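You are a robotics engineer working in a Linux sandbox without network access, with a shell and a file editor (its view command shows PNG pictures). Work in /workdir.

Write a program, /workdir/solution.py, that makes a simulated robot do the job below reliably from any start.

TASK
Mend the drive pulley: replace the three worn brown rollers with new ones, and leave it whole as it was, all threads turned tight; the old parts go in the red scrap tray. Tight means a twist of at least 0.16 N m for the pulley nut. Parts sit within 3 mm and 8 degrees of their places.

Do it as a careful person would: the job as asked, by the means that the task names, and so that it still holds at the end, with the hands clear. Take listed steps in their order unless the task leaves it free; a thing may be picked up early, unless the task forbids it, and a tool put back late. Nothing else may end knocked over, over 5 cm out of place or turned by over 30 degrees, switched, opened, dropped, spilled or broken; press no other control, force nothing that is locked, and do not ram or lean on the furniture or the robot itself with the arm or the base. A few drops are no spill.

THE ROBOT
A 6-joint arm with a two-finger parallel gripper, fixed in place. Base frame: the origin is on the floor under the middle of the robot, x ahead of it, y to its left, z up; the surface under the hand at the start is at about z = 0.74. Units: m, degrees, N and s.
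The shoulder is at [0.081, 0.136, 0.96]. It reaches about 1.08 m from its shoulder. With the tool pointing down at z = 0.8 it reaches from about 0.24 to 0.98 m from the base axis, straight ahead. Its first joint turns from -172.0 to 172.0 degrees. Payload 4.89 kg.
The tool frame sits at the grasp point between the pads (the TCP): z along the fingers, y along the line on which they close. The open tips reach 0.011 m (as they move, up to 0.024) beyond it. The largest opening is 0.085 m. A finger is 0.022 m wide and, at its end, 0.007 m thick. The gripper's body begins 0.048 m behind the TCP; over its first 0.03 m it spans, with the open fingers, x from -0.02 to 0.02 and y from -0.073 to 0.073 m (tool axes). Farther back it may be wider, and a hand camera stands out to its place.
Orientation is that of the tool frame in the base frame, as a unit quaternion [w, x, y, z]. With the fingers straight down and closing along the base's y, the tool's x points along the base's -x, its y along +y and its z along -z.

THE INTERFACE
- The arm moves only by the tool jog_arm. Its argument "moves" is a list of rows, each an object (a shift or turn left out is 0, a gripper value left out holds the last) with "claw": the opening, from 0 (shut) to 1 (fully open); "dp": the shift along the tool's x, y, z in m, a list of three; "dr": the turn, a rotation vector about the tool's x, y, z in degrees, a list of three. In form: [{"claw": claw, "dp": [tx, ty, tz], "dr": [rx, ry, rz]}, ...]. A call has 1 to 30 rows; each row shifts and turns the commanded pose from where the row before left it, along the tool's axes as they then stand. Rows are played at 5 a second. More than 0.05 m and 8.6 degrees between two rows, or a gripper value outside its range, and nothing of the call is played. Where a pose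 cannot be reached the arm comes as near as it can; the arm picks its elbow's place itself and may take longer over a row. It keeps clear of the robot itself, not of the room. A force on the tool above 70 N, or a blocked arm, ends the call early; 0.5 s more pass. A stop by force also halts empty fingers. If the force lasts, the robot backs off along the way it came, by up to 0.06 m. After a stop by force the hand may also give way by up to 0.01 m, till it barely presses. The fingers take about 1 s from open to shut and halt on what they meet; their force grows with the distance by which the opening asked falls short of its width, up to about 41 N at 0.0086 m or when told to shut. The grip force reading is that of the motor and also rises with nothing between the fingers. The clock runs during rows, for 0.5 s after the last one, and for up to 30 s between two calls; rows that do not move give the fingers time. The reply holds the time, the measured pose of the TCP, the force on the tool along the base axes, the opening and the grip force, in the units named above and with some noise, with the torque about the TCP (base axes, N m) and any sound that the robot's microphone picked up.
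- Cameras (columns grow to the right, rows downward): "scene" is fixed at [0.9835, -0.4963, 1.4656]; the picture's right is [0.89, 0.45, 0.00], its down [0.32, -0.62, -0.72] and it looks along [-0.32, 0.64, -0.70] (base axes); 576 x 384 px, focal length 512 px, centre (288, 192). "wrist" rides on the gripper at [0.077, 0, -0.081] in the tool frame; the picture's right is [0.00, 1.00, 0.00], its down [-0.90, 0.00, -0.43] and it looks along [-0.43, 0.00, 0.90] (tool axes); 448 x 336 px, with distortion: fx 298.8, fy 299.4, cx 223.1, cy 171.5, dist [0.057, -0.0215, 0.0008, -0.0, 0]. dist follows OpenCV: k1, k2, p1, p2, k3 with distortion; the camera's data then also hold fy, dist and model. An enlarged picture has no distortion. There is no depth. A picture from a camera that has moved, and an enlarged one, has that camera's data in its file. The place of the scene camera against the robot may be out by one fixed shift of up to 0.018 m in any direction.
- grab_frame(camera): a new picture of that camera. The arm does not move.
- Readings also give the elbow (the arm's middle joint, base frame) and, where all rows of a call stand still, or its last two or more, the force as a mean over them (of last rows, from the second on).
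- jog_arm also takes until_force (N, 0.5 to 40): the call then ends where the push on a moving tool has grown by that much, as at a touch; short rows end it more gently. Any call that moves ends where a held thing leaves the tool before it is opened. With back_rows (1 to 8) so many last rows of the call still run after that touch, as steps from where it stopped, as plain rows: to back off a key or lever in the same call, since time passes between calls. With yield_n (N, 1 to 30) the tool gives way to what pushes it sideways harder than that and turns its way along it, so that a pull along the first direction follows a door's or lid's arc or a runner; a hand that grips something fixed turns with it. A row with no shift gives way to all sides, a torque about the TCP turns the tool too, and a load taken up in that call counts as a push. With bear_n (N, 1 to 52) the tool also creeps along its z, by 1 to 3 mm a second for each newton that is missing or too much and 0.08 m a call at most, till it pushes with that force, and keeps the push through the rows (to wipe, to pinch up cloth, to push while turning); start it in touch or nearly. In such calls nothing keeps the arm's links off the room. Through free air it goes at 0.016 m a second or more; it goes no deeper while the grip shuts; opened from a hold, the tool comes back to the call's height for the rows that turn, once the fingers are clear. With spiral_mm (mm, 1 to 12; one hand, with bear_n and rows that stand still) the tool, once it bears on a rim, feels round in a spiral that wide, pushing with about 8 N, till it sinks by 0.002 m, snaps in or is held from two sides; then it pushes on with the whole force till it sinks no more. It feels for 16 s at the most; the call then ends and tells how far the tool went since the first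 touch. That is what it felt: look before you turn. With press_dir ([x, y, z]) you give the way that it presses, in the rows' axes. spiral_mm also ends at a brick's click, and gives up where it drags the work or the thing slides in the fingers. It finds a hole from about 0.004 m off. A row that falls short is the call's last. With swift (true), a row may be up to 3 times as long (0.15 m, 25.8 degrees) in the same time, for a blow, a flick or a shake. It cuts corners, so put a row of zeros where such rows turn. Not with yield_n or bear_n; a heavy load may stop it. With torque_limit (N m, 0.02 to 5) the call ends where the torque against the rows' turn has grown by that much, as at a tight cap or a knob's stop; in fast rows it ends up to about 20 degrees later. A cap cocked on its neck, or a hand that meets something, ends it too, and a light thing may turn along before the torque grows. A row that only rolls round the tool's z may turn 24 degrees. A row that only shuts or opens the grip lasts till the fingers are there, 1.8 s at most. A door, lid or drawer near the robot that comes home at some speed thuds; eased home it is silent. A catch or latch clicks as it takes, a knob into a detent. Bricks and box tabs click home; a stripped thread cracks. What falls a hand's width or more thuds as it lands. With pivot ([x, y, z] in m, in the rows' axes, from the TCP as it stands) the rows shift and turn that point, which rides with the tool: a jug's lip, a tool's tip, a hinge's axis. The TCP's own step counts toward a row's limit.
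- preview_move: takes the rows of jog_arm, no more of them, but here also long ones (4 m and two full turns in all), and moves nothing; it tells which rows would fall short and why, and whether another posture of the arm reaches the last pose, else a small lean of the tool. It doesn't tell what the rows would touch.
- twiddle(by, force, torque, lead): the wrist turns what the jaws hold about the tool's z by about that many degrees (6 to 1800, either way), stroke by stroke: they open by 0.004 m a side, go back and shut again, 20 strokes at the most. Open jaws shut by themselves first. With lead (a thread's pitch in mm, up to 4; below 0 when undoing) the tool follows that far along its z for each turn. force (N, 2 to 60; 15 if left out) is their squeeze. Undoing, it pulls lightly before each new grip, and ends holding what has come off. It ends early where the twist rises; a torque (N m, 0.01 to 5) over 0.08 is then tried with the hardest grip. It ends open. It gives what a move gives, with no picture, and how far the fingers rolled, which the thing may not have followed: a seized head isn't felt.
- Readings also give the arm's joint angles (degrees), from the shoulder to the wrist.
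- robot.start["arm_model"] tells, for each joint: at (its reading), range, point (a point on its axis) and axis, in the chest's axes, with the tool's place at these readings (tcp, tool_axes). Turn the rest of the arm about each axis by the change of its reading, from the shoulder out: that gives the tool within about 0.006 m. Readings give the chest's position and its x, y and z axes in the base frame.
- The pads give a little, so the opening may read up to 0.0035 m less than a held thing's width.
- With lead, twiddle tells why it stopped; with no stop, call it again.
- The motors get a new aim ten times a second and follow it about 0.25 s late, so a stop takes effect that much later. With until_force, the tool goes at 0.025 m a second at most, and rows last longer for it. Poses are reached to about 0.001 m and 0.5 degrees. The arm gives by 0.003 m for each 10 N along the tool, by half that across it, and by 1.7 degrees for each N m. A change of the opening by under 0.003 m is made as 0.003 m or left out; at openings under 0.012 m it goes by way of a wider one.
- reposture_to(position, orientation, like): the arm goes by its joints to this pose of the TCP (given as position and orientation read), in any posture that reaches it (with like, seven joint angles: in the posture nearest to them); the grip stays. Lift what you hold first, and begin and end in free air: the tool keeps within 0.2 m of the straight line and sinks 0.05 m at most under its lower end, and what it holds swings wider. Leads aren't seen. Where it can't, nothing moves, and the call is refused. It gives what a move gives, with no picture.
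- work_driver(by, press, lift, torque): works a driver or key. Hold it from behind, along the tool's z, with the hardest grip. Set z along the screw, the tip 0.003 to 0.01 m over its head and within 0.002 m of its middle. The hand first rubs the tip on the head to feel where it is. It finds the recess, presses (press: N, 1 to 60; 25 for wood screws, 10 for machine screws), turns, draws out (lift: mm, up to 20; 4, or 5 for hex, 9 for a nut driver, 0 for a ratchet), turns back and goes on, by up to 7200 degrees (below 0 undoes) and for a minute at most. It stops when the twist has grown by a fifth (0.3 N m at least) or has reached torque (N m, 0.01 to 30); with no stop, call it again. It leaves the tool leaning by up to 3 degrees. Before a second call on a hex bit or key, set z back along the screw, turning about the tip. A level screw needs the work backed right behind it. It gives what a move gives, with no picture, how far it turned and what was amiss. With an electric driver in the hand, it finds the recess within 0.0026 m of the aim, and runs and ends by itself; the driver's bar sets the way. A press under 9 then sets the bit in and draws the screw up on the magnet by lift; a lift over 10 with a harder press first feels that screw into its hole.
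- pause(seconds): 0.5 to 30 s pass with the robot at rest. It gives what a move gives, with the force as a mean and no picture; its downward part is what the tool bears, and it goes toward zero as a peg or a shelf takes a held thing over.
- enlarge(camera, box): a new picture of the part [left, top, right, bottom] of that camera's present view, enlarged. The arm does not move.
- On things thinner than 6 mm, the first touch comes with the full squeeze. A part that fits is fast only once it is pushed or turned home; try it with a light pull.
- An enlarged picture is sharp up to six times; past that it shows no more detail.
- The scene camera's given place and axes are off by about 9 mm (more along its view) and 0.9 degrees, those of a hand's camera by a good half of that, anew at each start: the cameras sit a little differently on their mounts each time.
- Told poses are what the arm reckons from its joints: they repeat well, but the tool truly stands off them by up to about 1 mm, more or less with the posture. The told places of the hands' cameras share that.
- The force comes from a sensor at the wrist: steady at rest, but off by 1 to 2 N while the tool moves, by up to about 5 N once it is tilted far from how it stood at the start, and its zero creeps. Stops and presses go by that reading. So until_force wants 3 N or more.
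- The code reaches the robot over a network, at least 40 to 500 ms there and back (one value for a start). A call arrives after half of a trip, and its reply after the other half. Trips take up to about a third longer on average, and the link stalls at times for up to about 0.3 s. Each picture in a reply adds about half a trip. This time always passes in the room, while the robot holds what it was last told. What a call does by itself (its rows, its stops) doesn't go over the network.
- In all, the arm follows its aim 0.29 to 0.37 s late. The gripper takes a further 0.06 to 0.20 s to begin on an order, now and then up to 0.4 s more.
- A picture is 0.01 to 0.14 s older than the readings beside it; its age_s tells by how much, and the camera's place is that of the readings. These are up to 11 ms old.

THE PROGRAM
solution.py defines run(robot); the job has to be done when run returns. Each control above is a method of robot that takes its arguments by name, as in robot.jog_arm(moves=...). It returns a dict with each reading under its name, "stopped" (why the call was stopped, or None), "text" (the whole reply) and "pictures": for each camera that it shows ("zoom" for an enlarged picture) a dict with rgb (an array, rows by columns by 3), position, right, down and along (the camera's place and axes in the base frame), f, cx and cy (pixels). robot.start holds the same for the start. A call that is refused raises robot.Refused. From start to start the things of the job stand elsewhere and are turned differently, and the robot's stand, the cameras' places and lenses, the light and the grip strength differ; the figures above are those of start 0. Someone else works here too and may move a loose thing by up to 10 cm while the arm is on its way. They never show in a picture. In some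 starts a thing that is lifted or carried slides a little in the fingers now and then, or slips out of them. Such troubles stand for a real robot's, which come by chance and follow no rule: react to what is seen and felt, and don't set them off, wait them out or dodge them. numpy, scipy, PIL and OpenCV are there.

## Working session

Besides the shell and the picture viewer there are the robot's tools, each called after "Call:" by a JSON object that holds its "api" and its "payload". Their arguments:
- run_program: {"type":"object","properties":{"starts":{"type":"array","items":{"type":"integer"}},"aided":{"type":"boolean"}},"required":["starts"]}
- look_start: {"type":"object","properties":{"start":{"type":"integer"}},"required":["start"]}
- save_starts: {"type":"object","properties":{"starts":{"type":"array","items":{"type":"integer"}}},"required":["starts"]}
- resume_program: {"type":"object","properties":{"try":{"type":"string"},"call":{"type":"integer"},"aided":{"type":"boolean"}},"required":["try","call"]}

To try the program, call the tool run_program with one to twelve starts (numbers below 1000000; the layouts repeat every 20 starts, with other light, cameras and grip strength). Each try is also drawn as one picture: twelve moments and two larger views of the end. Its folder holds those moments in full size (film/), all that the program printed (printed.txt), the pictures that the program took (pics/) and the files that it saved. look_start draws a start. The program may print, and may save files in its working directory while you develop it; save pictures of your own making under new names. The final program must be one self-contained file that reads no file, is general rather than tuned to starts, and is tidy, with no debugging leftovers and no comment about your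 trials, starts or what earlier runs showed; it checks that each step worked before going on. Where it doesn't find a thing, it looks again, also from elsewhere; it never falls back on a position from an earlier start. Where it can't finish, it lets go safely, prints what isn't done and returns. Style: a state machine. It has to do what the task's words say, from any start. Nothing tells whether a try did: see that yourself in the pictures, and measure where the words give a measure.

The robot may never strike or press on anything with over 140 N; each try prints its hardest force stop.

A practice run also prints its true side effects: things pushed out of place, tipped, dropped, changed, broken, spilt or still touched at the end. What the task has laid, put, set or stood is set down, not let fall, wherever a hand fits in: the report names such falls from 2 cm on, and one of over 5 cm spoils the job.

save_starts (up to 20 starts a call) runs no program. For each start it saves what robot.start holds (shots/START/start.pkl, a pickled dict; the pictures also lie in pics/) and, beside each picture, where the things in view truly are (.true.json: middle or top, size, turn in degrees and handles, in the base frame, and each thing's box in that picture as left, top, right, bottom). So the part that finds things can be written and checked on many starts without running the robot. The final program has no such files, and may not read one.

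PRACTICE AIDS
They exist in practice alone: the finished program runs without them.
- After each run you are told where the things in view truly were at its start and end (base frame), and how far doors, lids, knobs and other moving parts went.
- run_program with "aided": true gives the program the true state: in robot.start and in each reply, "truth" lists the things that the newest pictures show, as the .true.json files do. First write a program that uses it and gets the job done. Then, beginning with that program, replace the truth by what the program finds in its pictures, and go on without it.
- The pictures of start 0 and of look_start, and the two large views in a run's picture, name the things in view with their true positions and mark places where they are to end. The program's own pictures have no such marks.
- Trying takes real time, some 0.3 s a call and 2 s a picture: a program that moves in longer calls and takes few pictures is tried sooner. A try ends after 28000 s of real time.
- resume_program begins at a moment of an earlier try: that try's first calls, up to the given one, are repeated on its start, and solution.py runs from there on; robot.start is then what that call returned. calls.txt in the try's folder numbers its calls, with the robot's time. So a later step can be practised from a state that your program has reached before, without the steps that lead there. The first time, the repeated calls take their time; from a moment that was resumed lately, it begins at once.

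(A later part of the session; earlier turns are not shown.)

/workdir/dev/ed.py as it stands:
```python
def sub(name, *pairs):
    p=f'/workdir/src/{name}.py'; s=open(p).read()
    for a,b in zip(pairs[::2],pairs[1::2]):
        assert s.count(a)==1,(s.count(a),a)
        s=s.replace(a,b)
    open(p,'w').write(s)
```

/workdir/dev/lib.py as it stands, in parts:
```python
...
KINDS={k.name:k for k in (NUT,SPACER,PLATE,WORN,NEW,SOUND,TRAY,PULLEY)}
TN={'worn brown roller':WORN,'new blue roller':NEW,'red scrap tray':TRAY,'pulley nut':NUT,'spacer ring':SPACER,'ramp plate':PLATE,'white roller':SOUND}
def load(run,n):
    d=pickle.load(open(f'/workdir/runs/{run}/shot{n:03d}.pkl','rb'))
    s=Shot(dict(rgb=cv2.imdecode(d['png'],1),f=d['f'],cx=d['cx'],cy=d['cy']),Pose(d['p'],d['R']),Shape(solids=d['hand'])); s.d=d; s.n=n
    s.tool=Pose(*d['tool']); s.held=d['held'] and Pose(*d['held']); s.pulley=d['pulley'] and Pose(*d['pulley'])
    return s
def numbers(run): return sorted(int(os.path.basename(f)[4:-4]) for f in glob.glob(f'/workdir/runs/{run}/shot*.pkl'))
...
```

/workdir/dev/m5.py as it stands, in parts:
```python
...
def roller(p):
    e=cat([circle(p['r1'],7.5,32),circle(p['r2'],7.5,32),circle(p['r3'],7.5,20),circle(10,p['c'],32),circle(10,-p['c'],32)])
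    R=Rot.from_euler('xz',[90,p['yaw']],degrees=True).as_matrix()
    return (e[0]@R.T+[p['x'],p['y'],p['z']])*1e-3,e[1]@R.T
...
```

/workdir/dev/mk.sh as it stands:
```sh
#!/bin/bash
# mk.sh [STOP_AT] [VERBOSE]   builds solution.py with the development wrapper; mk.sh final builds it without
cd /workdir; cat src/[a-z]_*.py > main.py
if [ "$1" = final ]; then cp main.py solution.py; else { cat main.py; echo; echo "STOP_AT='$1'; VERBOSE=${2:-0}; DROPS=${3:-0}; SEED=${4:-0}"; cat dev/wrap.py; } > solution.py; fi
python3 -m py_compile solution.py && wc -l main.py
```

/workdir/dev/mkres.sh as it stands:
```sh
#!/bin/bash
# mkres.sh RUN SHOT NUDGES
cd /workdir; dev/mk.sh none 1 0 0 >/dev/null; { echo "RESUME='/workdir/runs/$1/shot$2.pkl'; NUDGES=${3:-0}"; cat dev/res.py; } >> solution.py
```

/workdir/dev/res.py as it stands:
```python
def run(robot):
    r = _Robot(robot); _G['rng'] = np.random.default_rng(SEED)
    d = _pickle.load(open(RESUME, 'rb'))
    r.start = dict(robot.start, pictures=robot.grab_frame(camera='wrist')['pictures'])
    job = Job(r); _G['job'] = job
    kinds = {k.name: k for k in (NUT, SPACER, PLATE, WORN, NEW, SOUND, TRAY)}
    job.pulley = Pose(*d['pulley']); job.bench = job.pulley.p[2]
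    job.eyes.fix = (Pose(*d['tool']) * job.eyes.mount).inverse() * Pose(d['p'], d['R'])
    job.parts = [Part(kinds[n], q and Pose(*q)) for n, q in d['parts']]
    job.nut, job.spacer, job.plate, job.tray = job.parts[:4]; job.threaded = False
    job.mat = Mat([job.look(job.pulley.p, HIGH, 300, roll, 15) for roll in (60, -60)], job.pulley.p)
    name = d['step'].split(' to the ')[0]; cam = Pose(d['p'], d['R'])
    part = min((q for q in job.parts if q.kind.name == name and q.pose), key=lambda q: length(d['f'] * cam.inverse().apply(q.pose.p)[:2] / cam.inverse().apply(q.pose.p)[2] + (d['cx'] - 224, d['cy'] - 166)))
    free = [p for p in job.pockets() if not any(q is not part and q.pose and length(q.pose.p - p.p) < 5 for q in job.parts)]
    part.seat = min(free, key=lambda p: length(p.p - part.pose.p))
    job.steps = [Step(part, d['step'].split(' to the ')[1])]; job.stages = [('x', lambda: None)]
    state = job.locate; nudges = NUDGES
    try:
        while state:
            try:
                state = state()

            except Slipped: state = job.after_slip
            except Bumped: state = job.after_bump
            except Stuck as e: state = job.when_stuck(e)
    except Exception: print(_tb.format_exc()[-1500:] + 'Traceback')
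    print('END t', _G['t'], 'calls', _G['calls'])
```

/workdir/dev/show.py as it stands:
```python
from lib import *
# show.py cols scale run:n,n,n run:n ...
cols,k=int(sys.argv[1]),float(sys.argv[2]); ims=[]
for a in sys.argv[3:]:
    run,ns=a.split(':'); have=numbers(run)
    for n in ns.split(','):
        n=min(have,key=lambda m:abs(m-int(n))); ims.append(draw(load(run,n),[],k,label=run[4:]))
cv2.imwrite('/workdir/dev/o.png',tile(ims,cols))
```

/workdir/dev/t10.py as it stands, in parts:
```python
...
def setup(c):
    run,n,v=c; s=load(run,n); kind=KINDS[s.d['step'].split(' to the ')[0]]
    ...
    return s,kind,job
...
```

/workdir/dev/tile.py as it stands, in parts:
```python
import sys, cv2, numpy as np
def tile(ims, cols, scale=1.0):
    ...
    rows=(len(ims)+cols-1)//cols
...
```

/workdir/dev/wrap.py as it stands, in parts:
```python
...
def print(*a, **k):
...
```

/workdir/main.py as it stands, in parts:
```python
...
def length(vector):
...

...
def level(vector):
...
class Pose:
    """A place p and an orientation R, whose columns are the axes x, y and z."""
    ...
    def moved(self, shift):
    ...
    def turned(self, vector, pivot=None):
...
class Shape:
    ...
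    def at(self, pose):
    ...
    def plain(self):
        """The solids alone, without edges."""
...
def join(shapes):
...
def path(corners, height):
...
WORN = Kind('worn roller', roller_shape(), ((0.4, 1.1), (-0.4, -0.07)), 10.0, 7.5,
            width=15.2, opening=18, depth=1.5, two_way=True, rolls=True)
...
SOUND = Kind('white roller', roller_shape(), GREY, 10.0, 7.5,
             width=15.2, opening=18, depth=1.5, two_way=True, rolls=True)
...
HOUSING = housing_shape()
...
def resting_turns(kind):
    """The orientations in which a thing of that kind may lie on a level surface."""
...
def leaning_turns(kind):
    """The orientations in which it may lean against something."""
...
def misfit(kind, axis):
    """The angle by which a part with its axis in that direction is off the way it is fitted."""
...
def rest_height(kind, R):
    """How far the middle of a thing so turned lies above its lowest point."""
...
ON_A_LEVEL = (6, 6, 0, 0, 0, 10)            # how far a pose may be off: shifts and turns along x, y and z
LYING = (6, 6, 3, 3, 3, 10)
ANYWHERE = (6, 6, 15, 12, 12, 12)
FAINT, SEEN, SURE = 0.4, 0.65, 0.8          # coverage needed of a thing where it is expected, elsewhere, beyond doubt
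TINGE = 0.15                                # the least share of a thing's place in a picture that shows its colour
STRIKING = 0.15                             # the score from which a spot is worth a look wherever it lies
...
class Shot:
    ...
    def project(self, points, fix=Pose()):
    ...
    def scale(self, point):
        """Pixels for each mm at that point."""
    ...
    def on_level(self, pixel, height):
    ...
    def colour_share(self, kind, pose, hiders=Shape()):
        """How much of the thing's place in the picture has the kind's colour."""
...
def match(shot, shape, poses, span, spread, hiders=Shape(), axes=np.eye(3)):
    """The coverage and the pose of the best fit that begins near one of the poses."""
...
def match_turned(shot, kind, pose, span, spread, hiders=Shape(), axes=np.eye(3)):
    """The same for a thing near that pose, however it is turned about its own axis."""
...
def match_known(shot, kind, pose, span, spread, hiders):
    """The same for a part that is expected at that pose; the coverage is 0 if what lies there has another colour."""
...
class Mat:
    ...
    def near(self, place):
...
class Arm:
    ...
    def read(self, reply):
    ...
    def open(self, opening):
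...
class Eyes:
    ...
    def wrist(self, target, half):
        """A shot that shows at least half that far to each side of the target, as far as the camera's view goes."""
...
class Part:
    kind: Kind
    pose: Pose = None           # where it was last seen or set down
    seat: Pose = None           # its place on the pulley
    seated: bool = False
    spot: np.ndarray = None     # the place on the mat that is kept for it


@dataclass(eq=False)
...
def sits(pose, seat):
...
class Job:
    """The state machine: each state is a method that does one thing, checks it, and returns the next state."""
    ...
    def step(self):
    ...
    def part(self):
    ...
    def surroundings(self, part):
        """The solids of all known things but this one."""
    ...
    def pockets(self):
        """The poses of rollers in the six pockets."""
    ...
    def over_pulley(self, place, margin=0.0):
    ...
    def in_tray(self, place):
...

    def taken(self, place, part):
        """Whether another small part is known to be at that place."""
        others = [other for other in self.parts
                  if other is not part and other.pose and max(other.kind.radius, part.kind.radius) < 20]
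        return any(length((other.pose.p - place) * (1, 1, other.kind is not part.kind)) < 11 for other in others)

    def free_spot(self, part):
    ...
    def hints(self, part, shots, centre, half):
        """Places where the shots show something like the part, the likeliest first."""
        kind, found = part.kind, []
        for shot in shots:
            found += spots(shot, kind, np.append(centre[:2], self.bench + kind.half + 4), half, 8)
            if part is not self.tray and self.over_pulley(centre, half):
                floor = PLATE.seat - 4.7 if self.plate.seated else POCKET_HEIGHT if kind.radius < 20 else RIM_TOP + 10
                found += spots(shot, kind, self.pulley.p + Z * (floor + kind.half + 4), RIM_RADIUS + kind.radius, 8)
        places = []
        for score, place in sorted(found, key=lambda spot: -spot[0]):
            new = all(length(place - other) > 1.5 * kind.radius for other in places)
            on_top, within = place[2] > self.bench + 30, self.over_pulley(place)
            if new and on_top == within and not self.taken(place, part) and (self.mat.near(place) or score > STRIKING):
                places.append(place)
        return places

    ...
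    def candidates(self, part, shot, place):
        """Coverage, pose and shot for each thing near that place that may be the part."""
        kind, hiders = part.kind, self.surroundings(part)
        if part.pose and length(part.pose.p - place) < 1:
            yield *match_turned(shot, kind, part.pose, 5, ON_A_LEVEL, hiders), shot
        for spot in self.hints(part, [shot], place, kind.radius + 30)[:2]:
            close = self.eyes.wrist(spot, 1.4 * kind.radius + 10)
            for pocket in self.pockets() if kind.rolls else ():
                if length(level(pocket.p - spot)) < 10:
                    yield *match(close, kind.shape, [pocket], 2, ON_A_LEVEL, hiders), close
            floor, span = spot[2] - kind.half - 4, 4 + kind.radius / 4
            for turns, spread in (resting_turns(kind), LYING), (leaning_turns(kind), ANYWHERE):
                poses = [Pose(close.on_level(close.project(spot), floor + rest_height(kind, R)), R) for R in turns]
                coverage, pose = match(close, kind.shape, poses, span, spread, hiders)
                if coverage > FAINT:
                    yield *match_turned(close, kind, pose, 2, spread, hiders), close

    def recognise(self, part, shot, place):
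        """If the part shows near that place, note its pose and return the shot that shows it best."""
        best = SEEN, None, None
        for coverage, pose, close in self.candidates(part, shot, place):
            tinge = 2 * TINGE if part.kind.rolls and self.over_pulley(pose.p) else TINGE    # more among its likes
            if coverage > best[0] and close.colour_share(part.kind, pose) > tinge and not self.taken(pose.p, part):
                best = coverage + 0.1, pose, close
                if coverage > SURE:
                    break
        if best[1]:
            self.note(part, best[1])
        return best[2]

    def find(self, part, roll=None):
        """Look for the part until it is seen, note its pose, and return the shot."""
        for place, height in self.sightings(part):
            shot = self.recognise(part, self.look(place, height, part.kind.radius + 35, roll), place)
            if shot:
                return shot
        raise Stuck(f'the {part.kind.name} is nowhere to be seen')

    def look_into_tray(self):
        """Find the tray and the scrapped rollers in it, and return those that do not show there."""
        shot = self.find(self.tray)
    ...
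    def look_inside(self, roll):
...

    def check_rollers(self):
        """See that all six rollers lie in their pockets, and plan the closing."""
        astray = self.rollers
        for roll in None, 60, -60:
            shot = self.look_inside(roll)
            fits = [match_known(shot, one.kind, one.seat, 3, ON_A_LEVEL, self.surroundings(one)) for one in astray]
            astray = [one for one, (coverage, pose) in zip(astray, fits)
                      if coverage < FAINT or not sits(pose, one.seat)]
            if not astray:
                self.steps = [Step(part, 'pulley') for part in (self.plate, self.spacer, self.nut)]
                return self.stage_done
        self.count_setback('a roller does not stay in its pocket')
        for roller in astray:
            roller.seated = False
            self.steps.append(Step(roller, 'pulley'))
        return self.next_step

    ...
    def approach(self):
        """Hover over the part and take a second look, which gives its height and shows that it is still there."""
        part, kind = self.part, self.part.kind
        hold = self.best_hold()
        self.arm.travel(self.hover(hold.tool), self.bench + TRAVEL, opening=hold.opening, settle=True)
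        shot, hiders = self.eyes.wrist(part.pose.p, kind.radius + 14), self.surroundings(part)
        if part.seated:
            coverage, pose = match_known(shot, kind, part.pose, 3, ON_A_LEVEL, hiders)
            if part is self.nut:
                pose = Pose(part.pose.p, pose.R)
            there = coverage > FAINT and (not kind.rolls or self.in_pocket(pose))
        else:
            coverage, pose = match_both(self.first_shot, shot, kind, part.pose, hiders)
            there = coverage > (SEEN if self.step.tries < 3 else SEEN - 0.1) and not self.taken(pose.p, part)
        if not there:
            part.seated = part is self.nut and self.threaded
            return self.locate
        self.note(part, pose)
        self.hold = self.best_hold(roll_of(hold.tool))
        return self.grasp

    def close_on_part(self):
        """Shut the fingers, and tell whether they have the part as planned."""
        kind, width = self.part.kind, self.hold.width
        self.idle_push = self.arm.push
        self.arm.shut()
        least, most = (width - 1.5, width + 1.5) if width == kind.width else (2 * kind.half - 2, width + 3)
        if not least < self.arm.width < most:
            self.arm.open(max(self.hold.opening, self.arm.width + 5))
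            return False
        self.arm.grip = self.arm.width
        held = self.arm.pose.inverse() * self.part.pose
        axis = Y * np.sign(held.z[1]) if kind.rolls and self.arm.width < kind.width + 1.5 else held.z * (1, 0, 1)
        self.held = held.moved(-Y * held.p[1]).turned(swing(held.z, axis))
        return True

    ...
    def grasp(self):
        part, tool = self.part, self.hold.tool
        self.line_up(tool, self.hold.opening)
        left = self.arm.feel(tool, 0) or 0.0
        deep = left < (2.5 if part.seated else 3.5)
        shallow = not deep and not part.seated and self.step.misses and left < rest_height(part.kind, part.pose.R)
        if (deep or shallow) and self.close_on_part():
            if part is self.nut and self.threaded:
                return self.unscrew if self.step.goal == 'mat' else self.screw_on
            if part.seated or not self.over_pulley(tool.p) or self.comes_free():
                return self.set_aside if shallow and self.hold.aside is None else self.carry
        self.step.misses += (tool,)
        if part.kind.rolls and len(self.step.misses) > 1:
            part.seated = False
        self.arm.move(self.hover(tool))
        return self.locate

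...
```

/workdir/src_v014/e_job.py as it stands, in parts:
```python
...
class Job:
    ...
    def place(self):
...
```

View /workdir/dev/o.png

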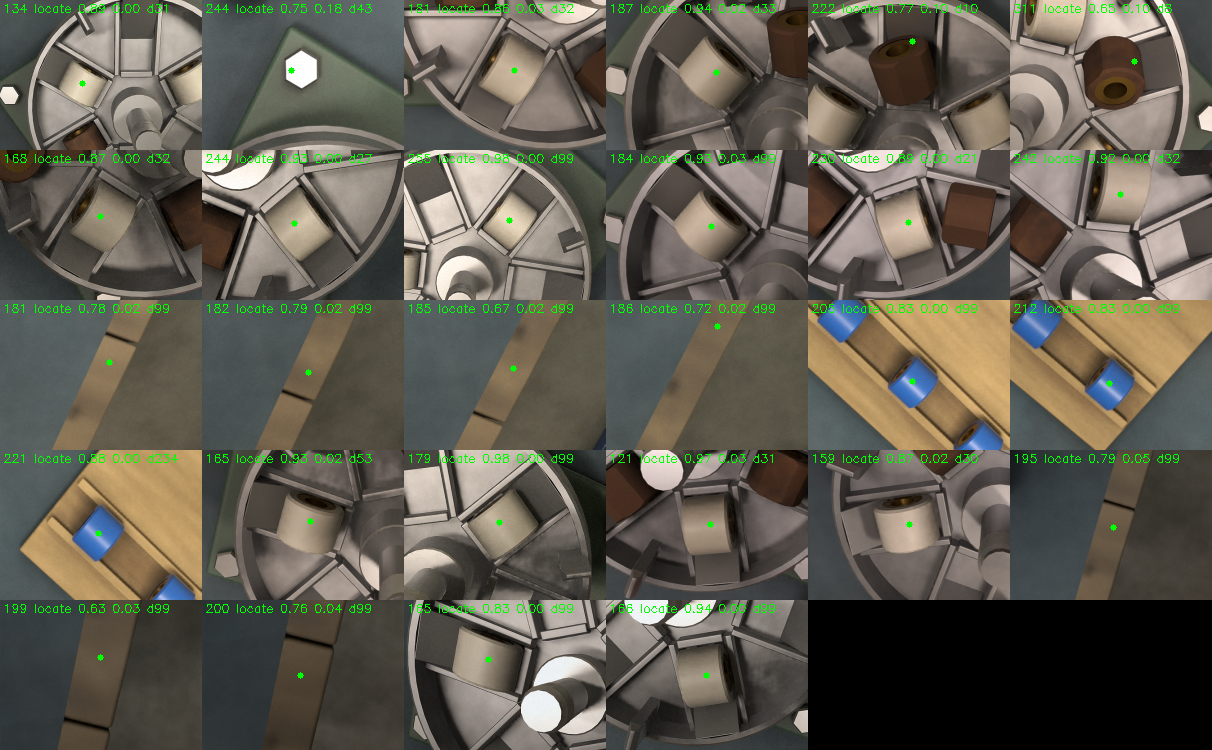

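```bash
cd /workdir/dev; cat > t11.py <<'E'
from t10 import *
R=[r for r in pickle.load(open('t10.pkl','rb')) if r['inside'] and (r['true'] is not None and r['true'][2]>770 or r['d']<11)]
seen=set(); Q=[]
for r in R:
    k=(r['c'][0],tuple((r['true'] if r['true'] is not None else r['p']).round()),round(r['scale']))
    if k not in seen: seen.add(k); Q.append(r)
def one(r):
    s,kind,job=setup(r['c']); hid=HOUSING.at(job.pulley).plain(); out=[]
    for floor in 46,41,37:
        best=0
        for turns,spread in (resting_turns(kind),LYING),(leaning_turns(kind),ANYWHERE):
            poses=[Pose(s.on_level(s.project(r['p']),job.bench+floor+rest_height(kind,R)),R) for R in turns]
            c,p=match(s,kind.shape,poses,6.5,spread,hid)
            best=max(best,match_turned(s,kind,p,2,spread,hid)[0])
        out.append(best)
    return out
with Pool(2) as pool: O=np.array(pool.map(one,Q))
print(len(Q))
for name,v in ('46',O[:,0]),('41',O[:,1]),('37',O[:,2]),('46|37',O[:,[0,2]].max(1)): print(name,np.percentile(v,[0,5,10,25,50]).round(2),(v<=.65).sum(),(v<.8).sum())
for r,o in zip(Q,O):
    if o.min()<0.68: print(r['c'][:2],r['kind'],r['true'],o.round(2))
E
time python3 t11.py
```

```text
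64
46 [0.58 0.61 0.68 0.74 0.82] 5 27
41 [0.6  0.64 0.68 0.77 0.86] 4 18
37 [0.54 0.64 0.65 0.79 0.9 ] 7 17
46|37 [0.64 0.71 0.76 0.82 0.91] 2 12
('029_start121', 131) worn roller [ 672. -505.  788.] [0.74 0.66 0.76]
('029_start121', 157) worn roller [ 672. -505.  788.] [0.67 0.75 1.  ]
('029_start122', 180) worn roller [ 573. -552.  790.] [0.84 0.6  0.54]
('029_start122', 186) worn roller [ 573. -552.  790.] [0.7  0.67 0.78]
('029_start122', 222) worn roller None [0.61 0.71 0.77]
('029_start122', 311) worn roller None [0.74 0.72 0.65]
('029_start123', 159) worn roller [ 521. -405.  788.] [0.59 0.91 0.91]
('029_start125', 178) worn roller [ 585. -369.  788.] [0.58 0.69 0.64]
('029_start125', 277) worn roller [ 581. -399.  798.] [1.   1.   0.67]
('032_start124', 122) worn roller [ 673. -553.  789.] [0.82 0.82 0.6 ]
('032_start125', 150) worn roller [ 520. -385.  788.] [0.73 0.68 0.59]
('032_start125', 227) new roller [ 519. -385.  788.] [0.58 0.76 1.  ]
('035_start210', 175) worn roller [ 546. -402.  788.] [0.68 0.64 0.64]
('035_start210', 180) worn roller [ 546. -402.  788.] [0.63 0.62 0.64]
('035_start211', 245) new roller [ 517. -452.  790.] [0.93 0.63 0.81]
real	1m47.765s
user	3m16.630s
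sys	0m5.831s
```

```bash
cd /workdir/dev; python3 - <<'E'
from ed import sub
sub('e_job',
"""            floor, span = spot[2] - kind.half - 4, 4 + kind.radius / 4
            for turns, spread in (resting_turns(kind), LYING), (leaning_turns(kind), ANYWHERE):
                poses = [Pose(close.on_level(close.project(spot), floor + rest_height(kind, R)), R) for R in turns]
                coverage, pose = match(close, kind.shape, poses, span, spread, hiders)
""","""            floors = spot[2] - kind.half - np.array([4, 13] if kind.rolls and self.over_pulley(spot) else [4])
            ways = (resting_turns(kind), LYING), (leaning_turns(kind), ANYWHERE)
            for floor, (turns, spread) in product(floors, ways):
                poses = [Pose(close.on_level(close.project(spot), floor + rest_height(kind, R)), R) for R in turns]
                coverage, pose = match(close, kind.shape, poses, 4 + kind.radius / 4, spread, hiders)
""",
"""        best = SEEN, None, None
        for coverage, pose, close in self.candidates(part, shot, place):
            tinge = 2 * TINGE if part.kind.rolls and self.over_pulley(pose.p) else TINGE    # more among its likes
            if coverage > best[0] and close.colour_share(part.kind, pose) > tinge and not self.taken(pose.p, part):
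                best = coverage + 0.1, pose, close
""","""        best = 0, None, None
        for coverage, pose, close in self.candidates(part, shot, place):
            in_pulley = part.kind.rolls and self.over_pulley(pose.p)    # there its colour tells more than its edges
            least, tinge = (SEEN - 0.1, 2 * TINGE) if in_pulley else (SEEN, TINGE)
            alike = coverage > max(least, best[0]) and close.colour_share(part.kind, pose) > tinge
            if alike and not self.ruled_out(pose.p, part):
                best = coverage + 0.1, pose, close
""",
"""    def taken(self, place, part):
        \"\"\"Whether another small part is known to be at that place.\"\"\"
        others = [other for other in self.parts
                  if other is not part and other.pose and max(other.kind.radius, part.kind.radius) < 20]
        return any(length((other.pose.p - place) * (1, 1, other.kind is not part.kind)) < 11 for other in others)
""","""    def ruled_out(self, place, part):
        \"\"\"Whether another small part is known to be at that place, or this one has thrice been sought there in vain.\"\"\"
        others = [other for other in self.parts
                  if other is not part and other.pose and max(other.kind.radius, part.kind.radius) < 20]
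        taken = any(length((other.pose.p - place) * (1, 1, other.kind is not part.kind)) < 11 for other in others)
        return taken or sum(length(level(place - doubt)) < 30 for doubt in part.doubts) > 2
""",
"""            new = all(length(place - other) > 1.5 * kind.radius for other in places)
            on_top, within = place[2] > self.bench + 30, self.over_pulley(place)
            if new and on_top == within and not self.taken(place, part) and (self.mat.near(place) or score > STRIKING):
""","""            new = all(length(place - other) > 1.5 * kind.radius for other in places) and not self.ruled_out(place, part)
            on_top, within = place[2] > self.bench + 30, self.over_pulley(place)
            if new and on_top == within and (self.mat.near(place) or score > STRIKING):
""",
"""            if shot:
                return shot
        raise""","""            if shot:
                return shot
        if part.doubts:
            part.doubts = ()
            return self.find(part, roll)
        raise""",
"""    spot: np.ndarray = None     # the place on the mat that is kept for it
""","""    spot: np.ndarray = None     # the place on the mat that is kept for it
    doubts: tuple = ()          # places where it seemed to lie, but was not confirmed or not got
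""",
"""            there = coverage > (SEEN if self.step.tries < 3 else SEEN - 0.1) and not self.taken(pose.p, part)
        if not there:
""","""            there = coverage > (SEEN if self.step.tries < 3 else SEEN - 0.1) and not self.ruled_out(pose.p, part)
        if not there:
            part.doubts += (part.pose.p,)
""",
"""        self.arm.grip = self.arm.width
""","""        self.arm.grip, self.part.doubts = self.arm.width, ()
""",
"""        self.step.misses += (tool,)
        if part.kind.rolls and""","""        self.step.misses += (tool,)
        if not self.over_pulley(part.pose.p):
            part.doubts += (part.pose.p,)
        if part.kind.rolls and""")
E
grep -n "taken(" ../src/*.py; ./mk.sh none 1 0 0;  awk 'length>120{print FILENAME": "FNR}' ../src/*.py; ./mkres.sh 035_start210 175 0
```

```text
1651 main.py
```

Call:
{"api": "resume_program", "payload": {"try": "035_start210", "call": 173, "aided": true}}

```text
start 210: the program ran to its end; ended at 473 s after 45 calls; force stops 0; side effects: none; picture: runs/036_start210/film.png
truly, at the start (base frame, m): new blue roller middle [0.56, -0.125, 0.756], turned 172.0 degrees; new blue roller middle [0.553, -0.169, 0.756], turned 172.0 degrees; new blue roller middle [0.547, -0.213, 0.756], turned 172.0 degrees; ramp plate middle [0.545, -0.37, 0.804], turned -90.0 degrees; spacer ring middle [0.545, -0.37, 0.817], turned -90.0 degrees; pulley nut middle [0.545, -0.37, 0.829], turned -90.0 degrees; red scrap tray top [0.564, -0.528, 0.744], turned -71.0 degrees; red scrap tray middle [0.564, -0.528, 0.754], turned -71.0 degrees
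truly, at the end (base frame, m): new blue roller middle [0.553, -0.169, 0.756], turned 172.0 degrees; new blue roller middle [0.547, -0.213, 0.756], turned 172.0 degrees; white roller middle [0.517, -0.384, 0.788], turned -150.0 degrees; ramp plate middle [0.707, -0.355, 0.747], turned -60.0 degrees; spacer ring middle [0.665, -0.475, 0.746], turned -85.0 degrees; pulley nut middle [0.486, -0.256, 0.746], turned 30.0 degrees; worn brown roller middle [0.548, -0.536, 0.751], turned -157.0 degrees; worn brown roller middle [0.537, -0.504, 0.754], turned -61.0 degrees; worn brown roller middle [0.57, -0.489, 0.754], turned 120.0 degrees; red scrap tray top [0.564, -0.528, 0.744], turned -71.0 degrees; red scrap tray middle [0.564, -0.528, 0.754], turned -71.0 degrees; roller board middle [0.642, -0.182, 0.745], turned -98.0 degrees
END t 472.8 calls 44
```

```bash
cd /workdir/dev; python3 - <<'E'
from lib import *
last=None
for n in numbers('035_start210'):
    d=pickle.load(open(f'/workdir/runs/035_start210/shot{n:03d}.pkl','rb'))
    for t in d['truth']:
        if t['name']=='white roller' and abs(t['centre'][0]-0.518)<0.005:
            k=(tuple(t['centre']),t['tilt'])
            if k!=last: print(n,d['state'],k); last=k
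# all runs: white rollers ever out of level
import collections
for f in sorted(glob.glob('/workdir/runs/0[23]*_start*')):
    run=os.path.basename(f)
    if run[:3] in('029','030','031','032','033','036'): continue
    for n in numbers(run):
        d=pickle.load(open(f'{f}/shot{n:03d}.pkl','rb'))
        bad=[t for t in d['truth'] if t['name']=='white roller' and abs(t['tilt']-90)>6]
        if bad: print(run,n,d['state'],d['step'],bad[0]['centre'],bad[0]['tilt']); break
E
python3 show.py 3 0.9 035_start210:140,150,165
```

```text
130 inspect ((0.518, -0.385, 0.786), 90)
174 locate ((0.517, -0.384, 0.788), 107)
028_start31873 170 locate new roller to the pulley [0.693, -0.388, 0.788] 72
035_start210 174 locate worn roller to the tray [0.517, -0.384, 0.788] 107
```

View /workdir/dev/o.png

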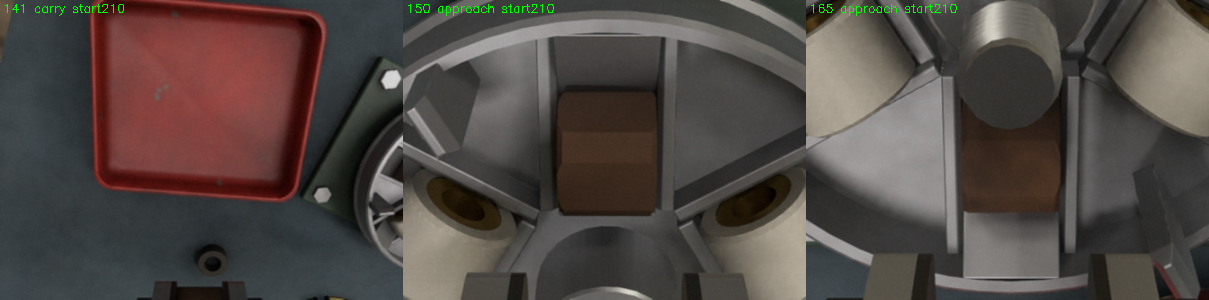

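```bash
cd /workdir/dev; grep -A9 "CHECK_ROLLERS" ../runs/028_start31873/log.txt | cut -c1-170 | head -30; tail -3 ../runs/028_start31873/log.txt | cut -c1-200; python3 - <<'E'
from lib import *
last=None
run='028_start31873'
for n in numbers(run):
    d=pickle.load(open(f'/workdir/runs/{run}/shot{n:03d}.pkl','rb'))
    for t in d['truth']:
        if t['name']=='white roller' and abs(t['centre'][0]-0.693)<0.005 and abs(t['centre'][1]+0.388)<0.005:
            k=(tuple(t['centre']),t['tilt'])
            if k!=last: print(n,d['state'],k); last=k
E
```

```text
Steps left of the first of them: new roller to the pulley; new roller to the pulley; new roller to the pulley
      c226 t476.1 jog3 p[721.9 -371.6 959.4] j7 -5.1 F[0.0 0.6 -0.7] Tz 0.0 w 23.7 
END t 476.1 bench 739.62 calls 226
106 inspect ((0.695, -0.389, 0.786), 90)
170 locate ((0.693, -0.388, 0.788), 72)
```

```bash
cd /workdir/dev; cat > t12.py <<'E'
from lib import *
from multiprocessing import Pool
cv2.setNumThreads(1)
def test(s,kind,seat,hid):
    c0,p0=match_known(s,kind,seat,3,ON_A_LEVEL,hid)
    out=np.cross(seat.z,Z)
    c1,p1=match(s,kind.shape,[seat.moved(Z*2).turned(out*t) for t in (18,-18,35,-35)],3,(3,3,1,5,5,5),hid)
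    c2,p2=match(s,kind.shape,[seat]+[seat.moved(Z*2).turned(out*t) for t in (18,-18,35,-35)],3,(3,3,1,5,5,5),hid)
    return c0,c1,misfit(kind,p1.z),c2,misfit(kind,p2.z)
def one(run):
    res=[]; seen=set()
    for n in numbers(run):
        d=pickle.load(open(f'/workdir/runs/{run}/shot{n:03d}.pkl','rb'))
        if not d['pulley'] or not d['truth']: continue
        s=None
        for t in d['truth']:
            k=TN.get(t['name'])
            if not(k and k.rolls and 'centre' in t): continue
            p=np.array(t['centre'])*1e3; tilt=abs(t['tilt']-90)
            if not(d['state']=='check_rollers' or 8<tilt<45 and d['state'] in('locate','approach','release')): continue
            s=s or load(run,n); job=Job.__new__(Job); job.pulley=s.pulley
            seat=min(job.pockets(),key=lambda q:length(q.p-p))
            if length(seat.p-p)>5 or s.scale(p)<1.8: continue
            px=s.project(p); m=12*s.scale(p)
            if np.any(px<m) or np.any(px>s.size-m): continue
            key=(tuple(p),tuple((s.camera.p/10).round()))
            if key in seen: continue
            seen.add(key)
            hid=join([HOUSING.at(s.pulley)]+[KINDS[a].shape.at(Pose(*q)) for a,q in d['parts'] if q and length(level(q[0]-p))>12]).plain()
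            res.append((run,n,k.name,tilt,s.scale(p),*test(s,k,seat,hid)))
    return res
runs=[os.path.basename(r) for r in sorted(glob.glob('/workdir/runs/0[23]*_start*')) if int(os.path.basename(r)[:3])>=26 and os.path.basename(r)[:3] not in('030','031','033','036')]
with Pool(2) as pool: R=sum(pool.map(one,runs),[])
pickle.dump(R,open('t12.pkl','wb'))
L=np.array([r[5:] for r in R if r[3]<=3]); print(len(L),'level: c0',np.percentile(L[:,0],[0,1,5,50]).round(2),'c1-c0',np.percentile(L[:,1]-L[:,0],[50,95,99,100]).round(2),'tilt2',np.percentile(L[:,4],[50,95,99,100]).round(1))
for r in R:
    if r[3]>3 or r[9]>6: print(r[0],r[1],r[2][:5],'tilt',r[3],'scale %.1f level %.2f tilted %.2f %.0f all %.2f %.0f'%r[4:])
E
time python3 t12.py
```

```text
257 level: c0 [0.56 0.63 0.71 0.92] c1-c0 [-0.08  0.1   0.22  0.3 ] tilt2 [ 0.7 15.9 17.6 18.7]
026_start101 229 new r tilt 0 scale 2.3 level 0.72 tilted 0.80 16 all 0.82 16
026_start102 276 new r tilt 0 scale 2.3 level 0.71 tilted 0.84 15 all 0.86 15
026_start103 222 new r tilt 0 scale 2.3 level 0.81 tilted 0.84 16 all 0.86 16
026_start105 210 new r tilt 0 scale 2.3 level 0.58 tilted 0.88 16 all 0.90 16
026_start109 213 new r tilt 0 scale 2.3 level 0.84 tilted 0.86 11 all 0.88 12
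027_start111 211 new r tilt 0 scale 2.3 level 0.78 tilted 0.84 16 all 0.84 16
027_start113 210 new r tilt 0 scale 2.3 level 0.72 tilted 0.86 15 all 0.86 15
027_start114 211 new r tilt 0 scale 2.3 level 0.69 tilted 0.87 14 all 0.87 12
027_start115 212 new r tilt 0 scale 2.4 level 0.68 tilted 0.90 15 all 0.90 15
027_start116 213 new r tilt 0 scale 2.3 level 0.72 tilted 0.75 16 all 0.75 16
027_start116 213 new r tilt 0 scale 2.4 level 0.79 tilted 0.76 15 all 0.79 14
027_start117 216 new r tilt 0 scale 2.3 level 0.67 tilted 0.76 16 all 0.76 16
027_start118 210 new r tilt 0 scale 2.3 level 0.81 tilted 0.84 11 all 0.86 13
027_start119 212 new r tilt 0 scale 2.3 level 0.67 tilted 0.85 16 all 0.85 16
028_start20412 209 white tilt 0 scale 2.3 level 0.78 tilted 0.88 15 all 0.87 15
028_start31873 170 white tilt 18 scale 3.5 level 0.47 tilted 0.79 17 all 0.79 17
028_start31873 173 white tilt 18 scale 6.4 level 0.57 tilted 0.85 16 all 0.85 16
028_start31873 175 white tilt 18 scale 3.3 level 0.67 tilted 0.86 17 all 0.86 17
028_start31873 188 white tilt 18 scale 3.4 level 0.60 tilted 0.89 17 all 0.89 17
028_start31873 209 white tilt 18 scale 3.6 level 0.58 tilted 0.88 17 all 0.86 17
028_start47704 231 new r tilt 0 scale 2.3 level 0.67 tilted 0.83 17 all 0.83 17
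028_start58125 211 new r tilt 0 scale 2.3 level 0.81 tilted 0.86 17 all 0.88 16
028_start58125 211 white tilt 0 scale 2.5 level 0.89 tilted 0.92 13 all 0.92 13
028_start66026 207 new r tilt 0 scale 2.3 level 0.61 tilted 0.78 15 all 0.78 15
028_start71937 337 new r tilt 0 scale 2.3 level 0.69 tilted 0.80 16 all 0.78 15
028_start83248 241 new r tilt 0 scale 2.3 level 0.72 tilted 0.82 16 all 0.85 16
029_start122 121 white tilt 16 scale 4.4 level 0.64 tilted 0.90 16 all 0.90 16
029_start122 124 white tilt 16 scale 6.5 level 0.50 tilted 0.93 16 all 0.93 16
029_start122 180 worn  tilt 20 scale 6.1 level 0.44 tilted 0.37 34 all 0.46 0
029_start122 183 worn  tilt 20 scale 6.8 level 0.36 tilted 0.46 18 all 0.48 18
029_start122 185 worn  tilt 20 scale 3.4 level 0.44 tilted 0.45 18 all 0.45 18
029_start122 189 worn  tilt 20 scale 6.7 level 0.53 tilted 0.46 18 all 0.52 1
029_start122 191 worn  tilt 20 scale 3.4 level 0.44 tilted 0.49 17 all 0.51 17
029_start122 195 worn  tilt 20 scale 6.9 level 0.44 tilted 0.69 35 all 0.69 35
029_start122 197 worn  tilt 20 scale 3.5 level 0.64 tilted 0.60 17 all 0.69 1
029_start122 201 worn  tilt 20 scale 6.7 level 0.31 tilted 0.51 17 all 0.43 18
029_start122 219 worn  tilt 20 scale 6.7 level 0.36 tilted 0.46 15 all 0.54 3
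029_start122 221 worn  tilt 20 scale 3.4 level 0.44 tilted 0.46 19 all 0.46 19
029_start122 225 worn  tilt 20 scale 6.9 level 0.52 tilted 0.53 18 all 0.56 18
029_start122 227 worn  tilt 20 scale 3.4 level 0.56 tilted 0.58 16 all 0.62 16
029_start122 230 worn  tilt 20 scale 7.0 level 0.48 tilted 0.62 17 all 0.60 17
029_start122 236 worn  tilt 20 scale 3.6 level 0.59 tilted 0.55 19 all 0.67 18
029_start122 238 worn  tilt 20 scale 7.0 level 0.58 tilted 0.66 19 all 0.72 19
029_start122 310 white tilt 21 scale 3.5 level 0.57 tilted 0.84 19 all 0.82 19
029_start123 121 worn  tilt 43 scale 3.7 level 0.42 tilted 0.54 36 all 0.52 17
029_start123 124 worn  tilt 43 scale 6.5 level 0.23 tilted 0.64 35 all 0.64 36
029_start123 126 worn  tilt 43 scale 3.4 level 0.37 tilted 0.58 35 all 0.50 36
029_start123 129 worn  tilt 43 scale 6.5 level 0.24 tilted 0.56 34 all 0.56 34
029_start123 136 worn  tilt 43 scale 3.4 level 0.44 tilted 0.59 35 all 0.57 35
029_start123 139 worn  tilt 43 scale 7.0 level 0.24 tilted 0.62 20 all 0.62 19
029_start123 144 worn  tilt 43 scale 3.6 level 0.39 tilted 0.57 20 all 0.57 20
032_start120 172 worn  tilt 22 scale 4.4 level 0.41 tilted 0.47 17 all 0.51 2
032_start120 175 worn  tilt 22 scale 7.0 level 0.31 tilted 0.38 18 all 0.41 4
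032_start122 211 new r tilt 44 scale 4.4 level 0.56 tilted 0.61 33 all 0.63 1
032_start122 214 new r tilt 44 scale 7.0 level 0.50 tilted 0.64 35 all 0.64 35
032_start125 149 worn  tilt 34 scale 4.4 level 0.53 tilted 0.60 16 all 0.53 0
032_start125 152 worn  tilt 34 scale 6.8 level 0.34 tilted 0.46 40 all 0.61 37
032_start125 157 worn  tilt 34 scale 3.6 level 0.31 tilted 0.52 35 all 0.55 35
032_start125 161 worn  tilt 34 scale 6.6 level 0.38 tilted 0.53 20 all 0.51 20
034_start200 212 new r tilt 0 scale 2.5 level 0.74 tilted 0.96 15 all 0.96 15
034_start200 212 white tilt 0 scale 2.4 level 0.92 tilted 0.93 17 all 0.93 17
034_start200 212 white tilt 0 scale 2.3 level 0.81 tilted 0.89 11 all 0.85 11
034_start202 213 white tilt 0 scale 2.4 level 0.89 tilted 0.82 18 all 0.82 18
034_start203 225 new r tilt 0 scale 2.4 level 0.77 tilted 0.73 16 all 0.73 16
034_start206 212 new r tilt 0 scale 2.4 level 0.97 tilted 0.90 17 all 0.90 19
034_start206 212 white tilt 0 scale 2.3 level 0.83 tilted 0.86 18 all 0.86 18
034_start207 212 new r tilt 0 scale 2.3 level 0.81 tilted 0.83 16 all 0.83 16
034_start207 212 white tilt 0 scale 2.4 level 0.93 tilted 0.95 17 all 0.95 17
034_start209 212 new r tilt 0 scale 2.4 level 0.84 tilted 0.93 15 all 0.93 15
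035_start210 174 worn  tilt 36 scale 4.3 level 0.50 tilted 0.57 35 all 0.55 35
035_start210 179 white tilt 17 scale 3.4 level 0.53 tilted 0.90 15 all 0.90 15
035_start210 179 worn  tilt 36 scale 3.5 level 0.51 tilted 0.49 18 all 0.53 1
035_start211 244 new r tilt 28 scale 4.3 level 0.41 tilted 0.52 20 all 0.52 20
035_start211 247 new r tilt 28 scale 6.9 level 0.37 tilted 0.47 16 all 0.46 2
035_start212 244 new r tilt 0 scale 2.4 level 0.70 tilted 0.75 16 all 0.75 16
035_start212 244 white tilt 0 scale 2.3 level 0.86 tilted 0.87 10 all 0.93 10
035_start213 245 new r tilt 0 scale 2.3 level 0.56 tilted 0.85 13 all 0.85 13
035_start214 271 new r tilt 0 scale 2.4 level 0.92 tilted 0.80 16 all 0.93 15
035_start215 251 new r tilt 0 scale 2.4 level 0.71 tilted 0.81 16 all 0.81 16
035_start216 310 new r tilt 0 scale 2.3 level 0.75 tilted 0.84 12 all 0.87 12
035_start216 310 white tilt 0 scale 2.4 level 0.89 tilted 0.87 17 all 0.87 17
035_start217 253 new r tilt 0 scale 2.4 level 0.92 tilted 0.93 15 all 0.93 15
real	1m47.518s
user	3m12.986s
sys	0m9.057s
```

```bash
cd /workdir/dev; sed -e "s/if not(d\['state'\]=='check_rollers' or 8<tilt<45 and d\['state'\] in('locate','approach','release')): continue/if k is WORN or tilt>3 or d['state'] not in('locate','release','approach'): continue/; s/s.scale(p)<1.8/s.scale(p)<3.3/; s/t12.pkl/t13.pkl/; s/>=26/>=28/" t12.py | head -n -2 > t13.py; cat >> t13.py <<'E'
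for name in 'new roller','white roller':
  for lo,hi in (3.3,5),(5,9):
    L=np.array([r[5:] for r in R if r[2]==name and lo<=r[4]<hi])
    if len(L): print(name,lo,len(L),'c0',np.percentile(L[:,0],[0,1,5,50]).round(2),'c1-c0',np.percentile((L[:,1]-L[:,0])*(L[:,2]>8),[50,95,99,100]).round(2))
E
time python3 t13.py
```

```text
273 level: c0 [0.   0.   0.   0.94] c1-c0 [-0.16  0.17  0.21  0.21] tilt2 [ 0.6 34.9 35.  35.4]
new roller 3.3 6 c0 [0.7  0.7  0.71 0.78] c1-c0 [-0.03  0.03  0.03  0.03]
new roller 5 103 c0 [0.   0.   0.   0.96] c1-c0 [-0.21  0.17  0.21  0.21]
white roller 3.3 118 c0 [0.   0.   0.   0.92] c1-c0 [-0.12  0.12  0.17  0.21]
white roller 5 46 c0 [0.   0.35 0.83 0.94] c1-c0 [-0.19 -0.05  0.07  0.12]
real	1m47.068s
user	3m3.719s
sys	0m17.399s
```

```bash
cd /workdir/dev; python3 - <<'E'
from ed import sub
sub('e_job',
"""    def check_rollers(self):
        \"\"\"See that all six rollers lie in their pockets, and plan the closing.\"\"\"
        astray = self.rollers
        for roll in None, 60, -60:
            shot = self.look_inside(roll)
            fits = [match_known(shot, one.kind, one.seat, 3, ON_A_LEVEL, self.surroundings(one)) for one in astray]
            astray = [one for one, (coverage, pose) in zip(astray, fits)
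                      if coverage < FAINT or not sits(pose, one.seat)]
""","""    def lies_well(self, roller):
        \"\"\"Whether the roller shows in its pocket, and not rather with one end up on the pocket's wall.\"\"\"
        kind, seat, hiders = roller.kind, roller.seat, self.surroundings(roller)
        shot = self.eyes.wrist(seat.p, kind.radius + 14)
        coverage, pose = match_known(shot, kind, seat, 3, ON_A_LEVEL, hiders)
        cocked = [seat.moved(Z * 2).turned(np.cross(seat.z, Z) * tilt) for tilt in (18, -18, 35, -35)]
        rival = match(shot, kind.shape, cocked, 3, (3, 3, 1, 5, 5, 5), hiders)[0]
        return coverage > max(FAINT, rival - 0.12) and sits(pose, seat)

    def check_rollers(self):
        \"\"\"See that all six rollers lie in their pockets, and plan the closing.\"\"\"
        astray = self.rollers
        for roll in None, 60, -60:
            self.look_inside(roll)
            astray = [roller for roller in astray if not self.lies_well(roller)]
""")
s=open('res.py').read()
s=s.replace("    state = job.locate; nudges","""    if NUDGES:
        job.rollers = [q for q in job.parts if q.kind is SOUND]; job.stages = [('x', job.check_rollers), ('y', lambda: None)]
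        for q in job.rollers: q.seat = min(job.pockets(), key=lambda p: length(p.p - q.pose.p)); q.seated = True
        job.scrapped = [q for q in job.parts if q.kind is WORN and q is not part and job.in_tray(q.pose.p)]
    state = job.locate; nudges""")
open('res.py','w').write(s)
E
sed -i "s/dev\/mk.sh none 1 0 0/dev\/mk.sh \${4:-none} 1 0 0/" mkres.sh; ./mkres.sh 035_start210 175 1 closing
```

```text
(no output)
```

Call:
{"api": "resume_program", "payload": {"try": "035_start210", "call": 173, "aided": true}}

```text
start 210: the program ran to its end; ended at 545 s after 88 calls; force stops 1, the hardest at 70 N; side effects: none; picture: runs/037_start210/film.png
truly, at the start (base frame, m): new blue roller middle [0.56, -0.125, 0.756], turned 172.0 degrees; new blue roller middle [0.553, -0.169, 0.756], turned 172.0 degrees; new blue roller middle [0.547, -0.213, 0.756], turned 172.0 degrees; ramp plate middle [0.545, -0.37, 0.804], turned -90.0 degrees; spacer ring middle [0.545, -0.37, 0.817], turned -90.0 degrees; pulley nut middle [0.545, -0.37, 0.829], turned -90.0 degrees; red scrap tray top [0.564, -0.528, 0.744], turned -71.0 degrees; red scrap tray middle [0.564, -0.528, 0.754], turned -71.0 degrees
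truly, at the end (base frame, m): new blue roller middle [0.56, -0.125, 0.756], turned 172.0 degrees; new blue roller middle [0.553, -0.169, 0.756], turned 172.0 degrees; new blue roller middle [0.547, -0.213, 0.756], turned 172.0 degrees; white roller middle [0.572, -0.385, 0.786], turned -30.0 degrees; white roller middle [0.545, -0.338, 0.786], turned 89.0 degrees; white roller middle [0.519, -0.385, 0.786], turned -150.0 degrees; ramp plate middle [0.707, -0.355, 0.747], turned -60.0 degrees; spacer ring middle [0.665, -0.475, 0.746], turned -85.0 degrees; pulley nut middle [0.486, -0.256, 0.746], turned 30.0 degrees; worn brown roller middle [0.547, -0.534, 0.751], turned -166.0 degrees; worn brown roller middle [0.537, -0.504, 0.754], turned -61.0 degrees; worn brown roller middle [0.57, -0.489, 0.754], turned 120.0 degrees; red scrap tray top [0.564, -0.528, 0.744], turned -71.0 degrees; roller board middle [0.642, -0.182, 0.745], turned -98.0 degrees; red scrap tray middle [0.564, -0.528, 0.754], turned -71.0 degrees; drive pulley leaflet middle [0.976, -0.309, 0.873], turned -88.0 degrees
END t 542.6 calls 87
```

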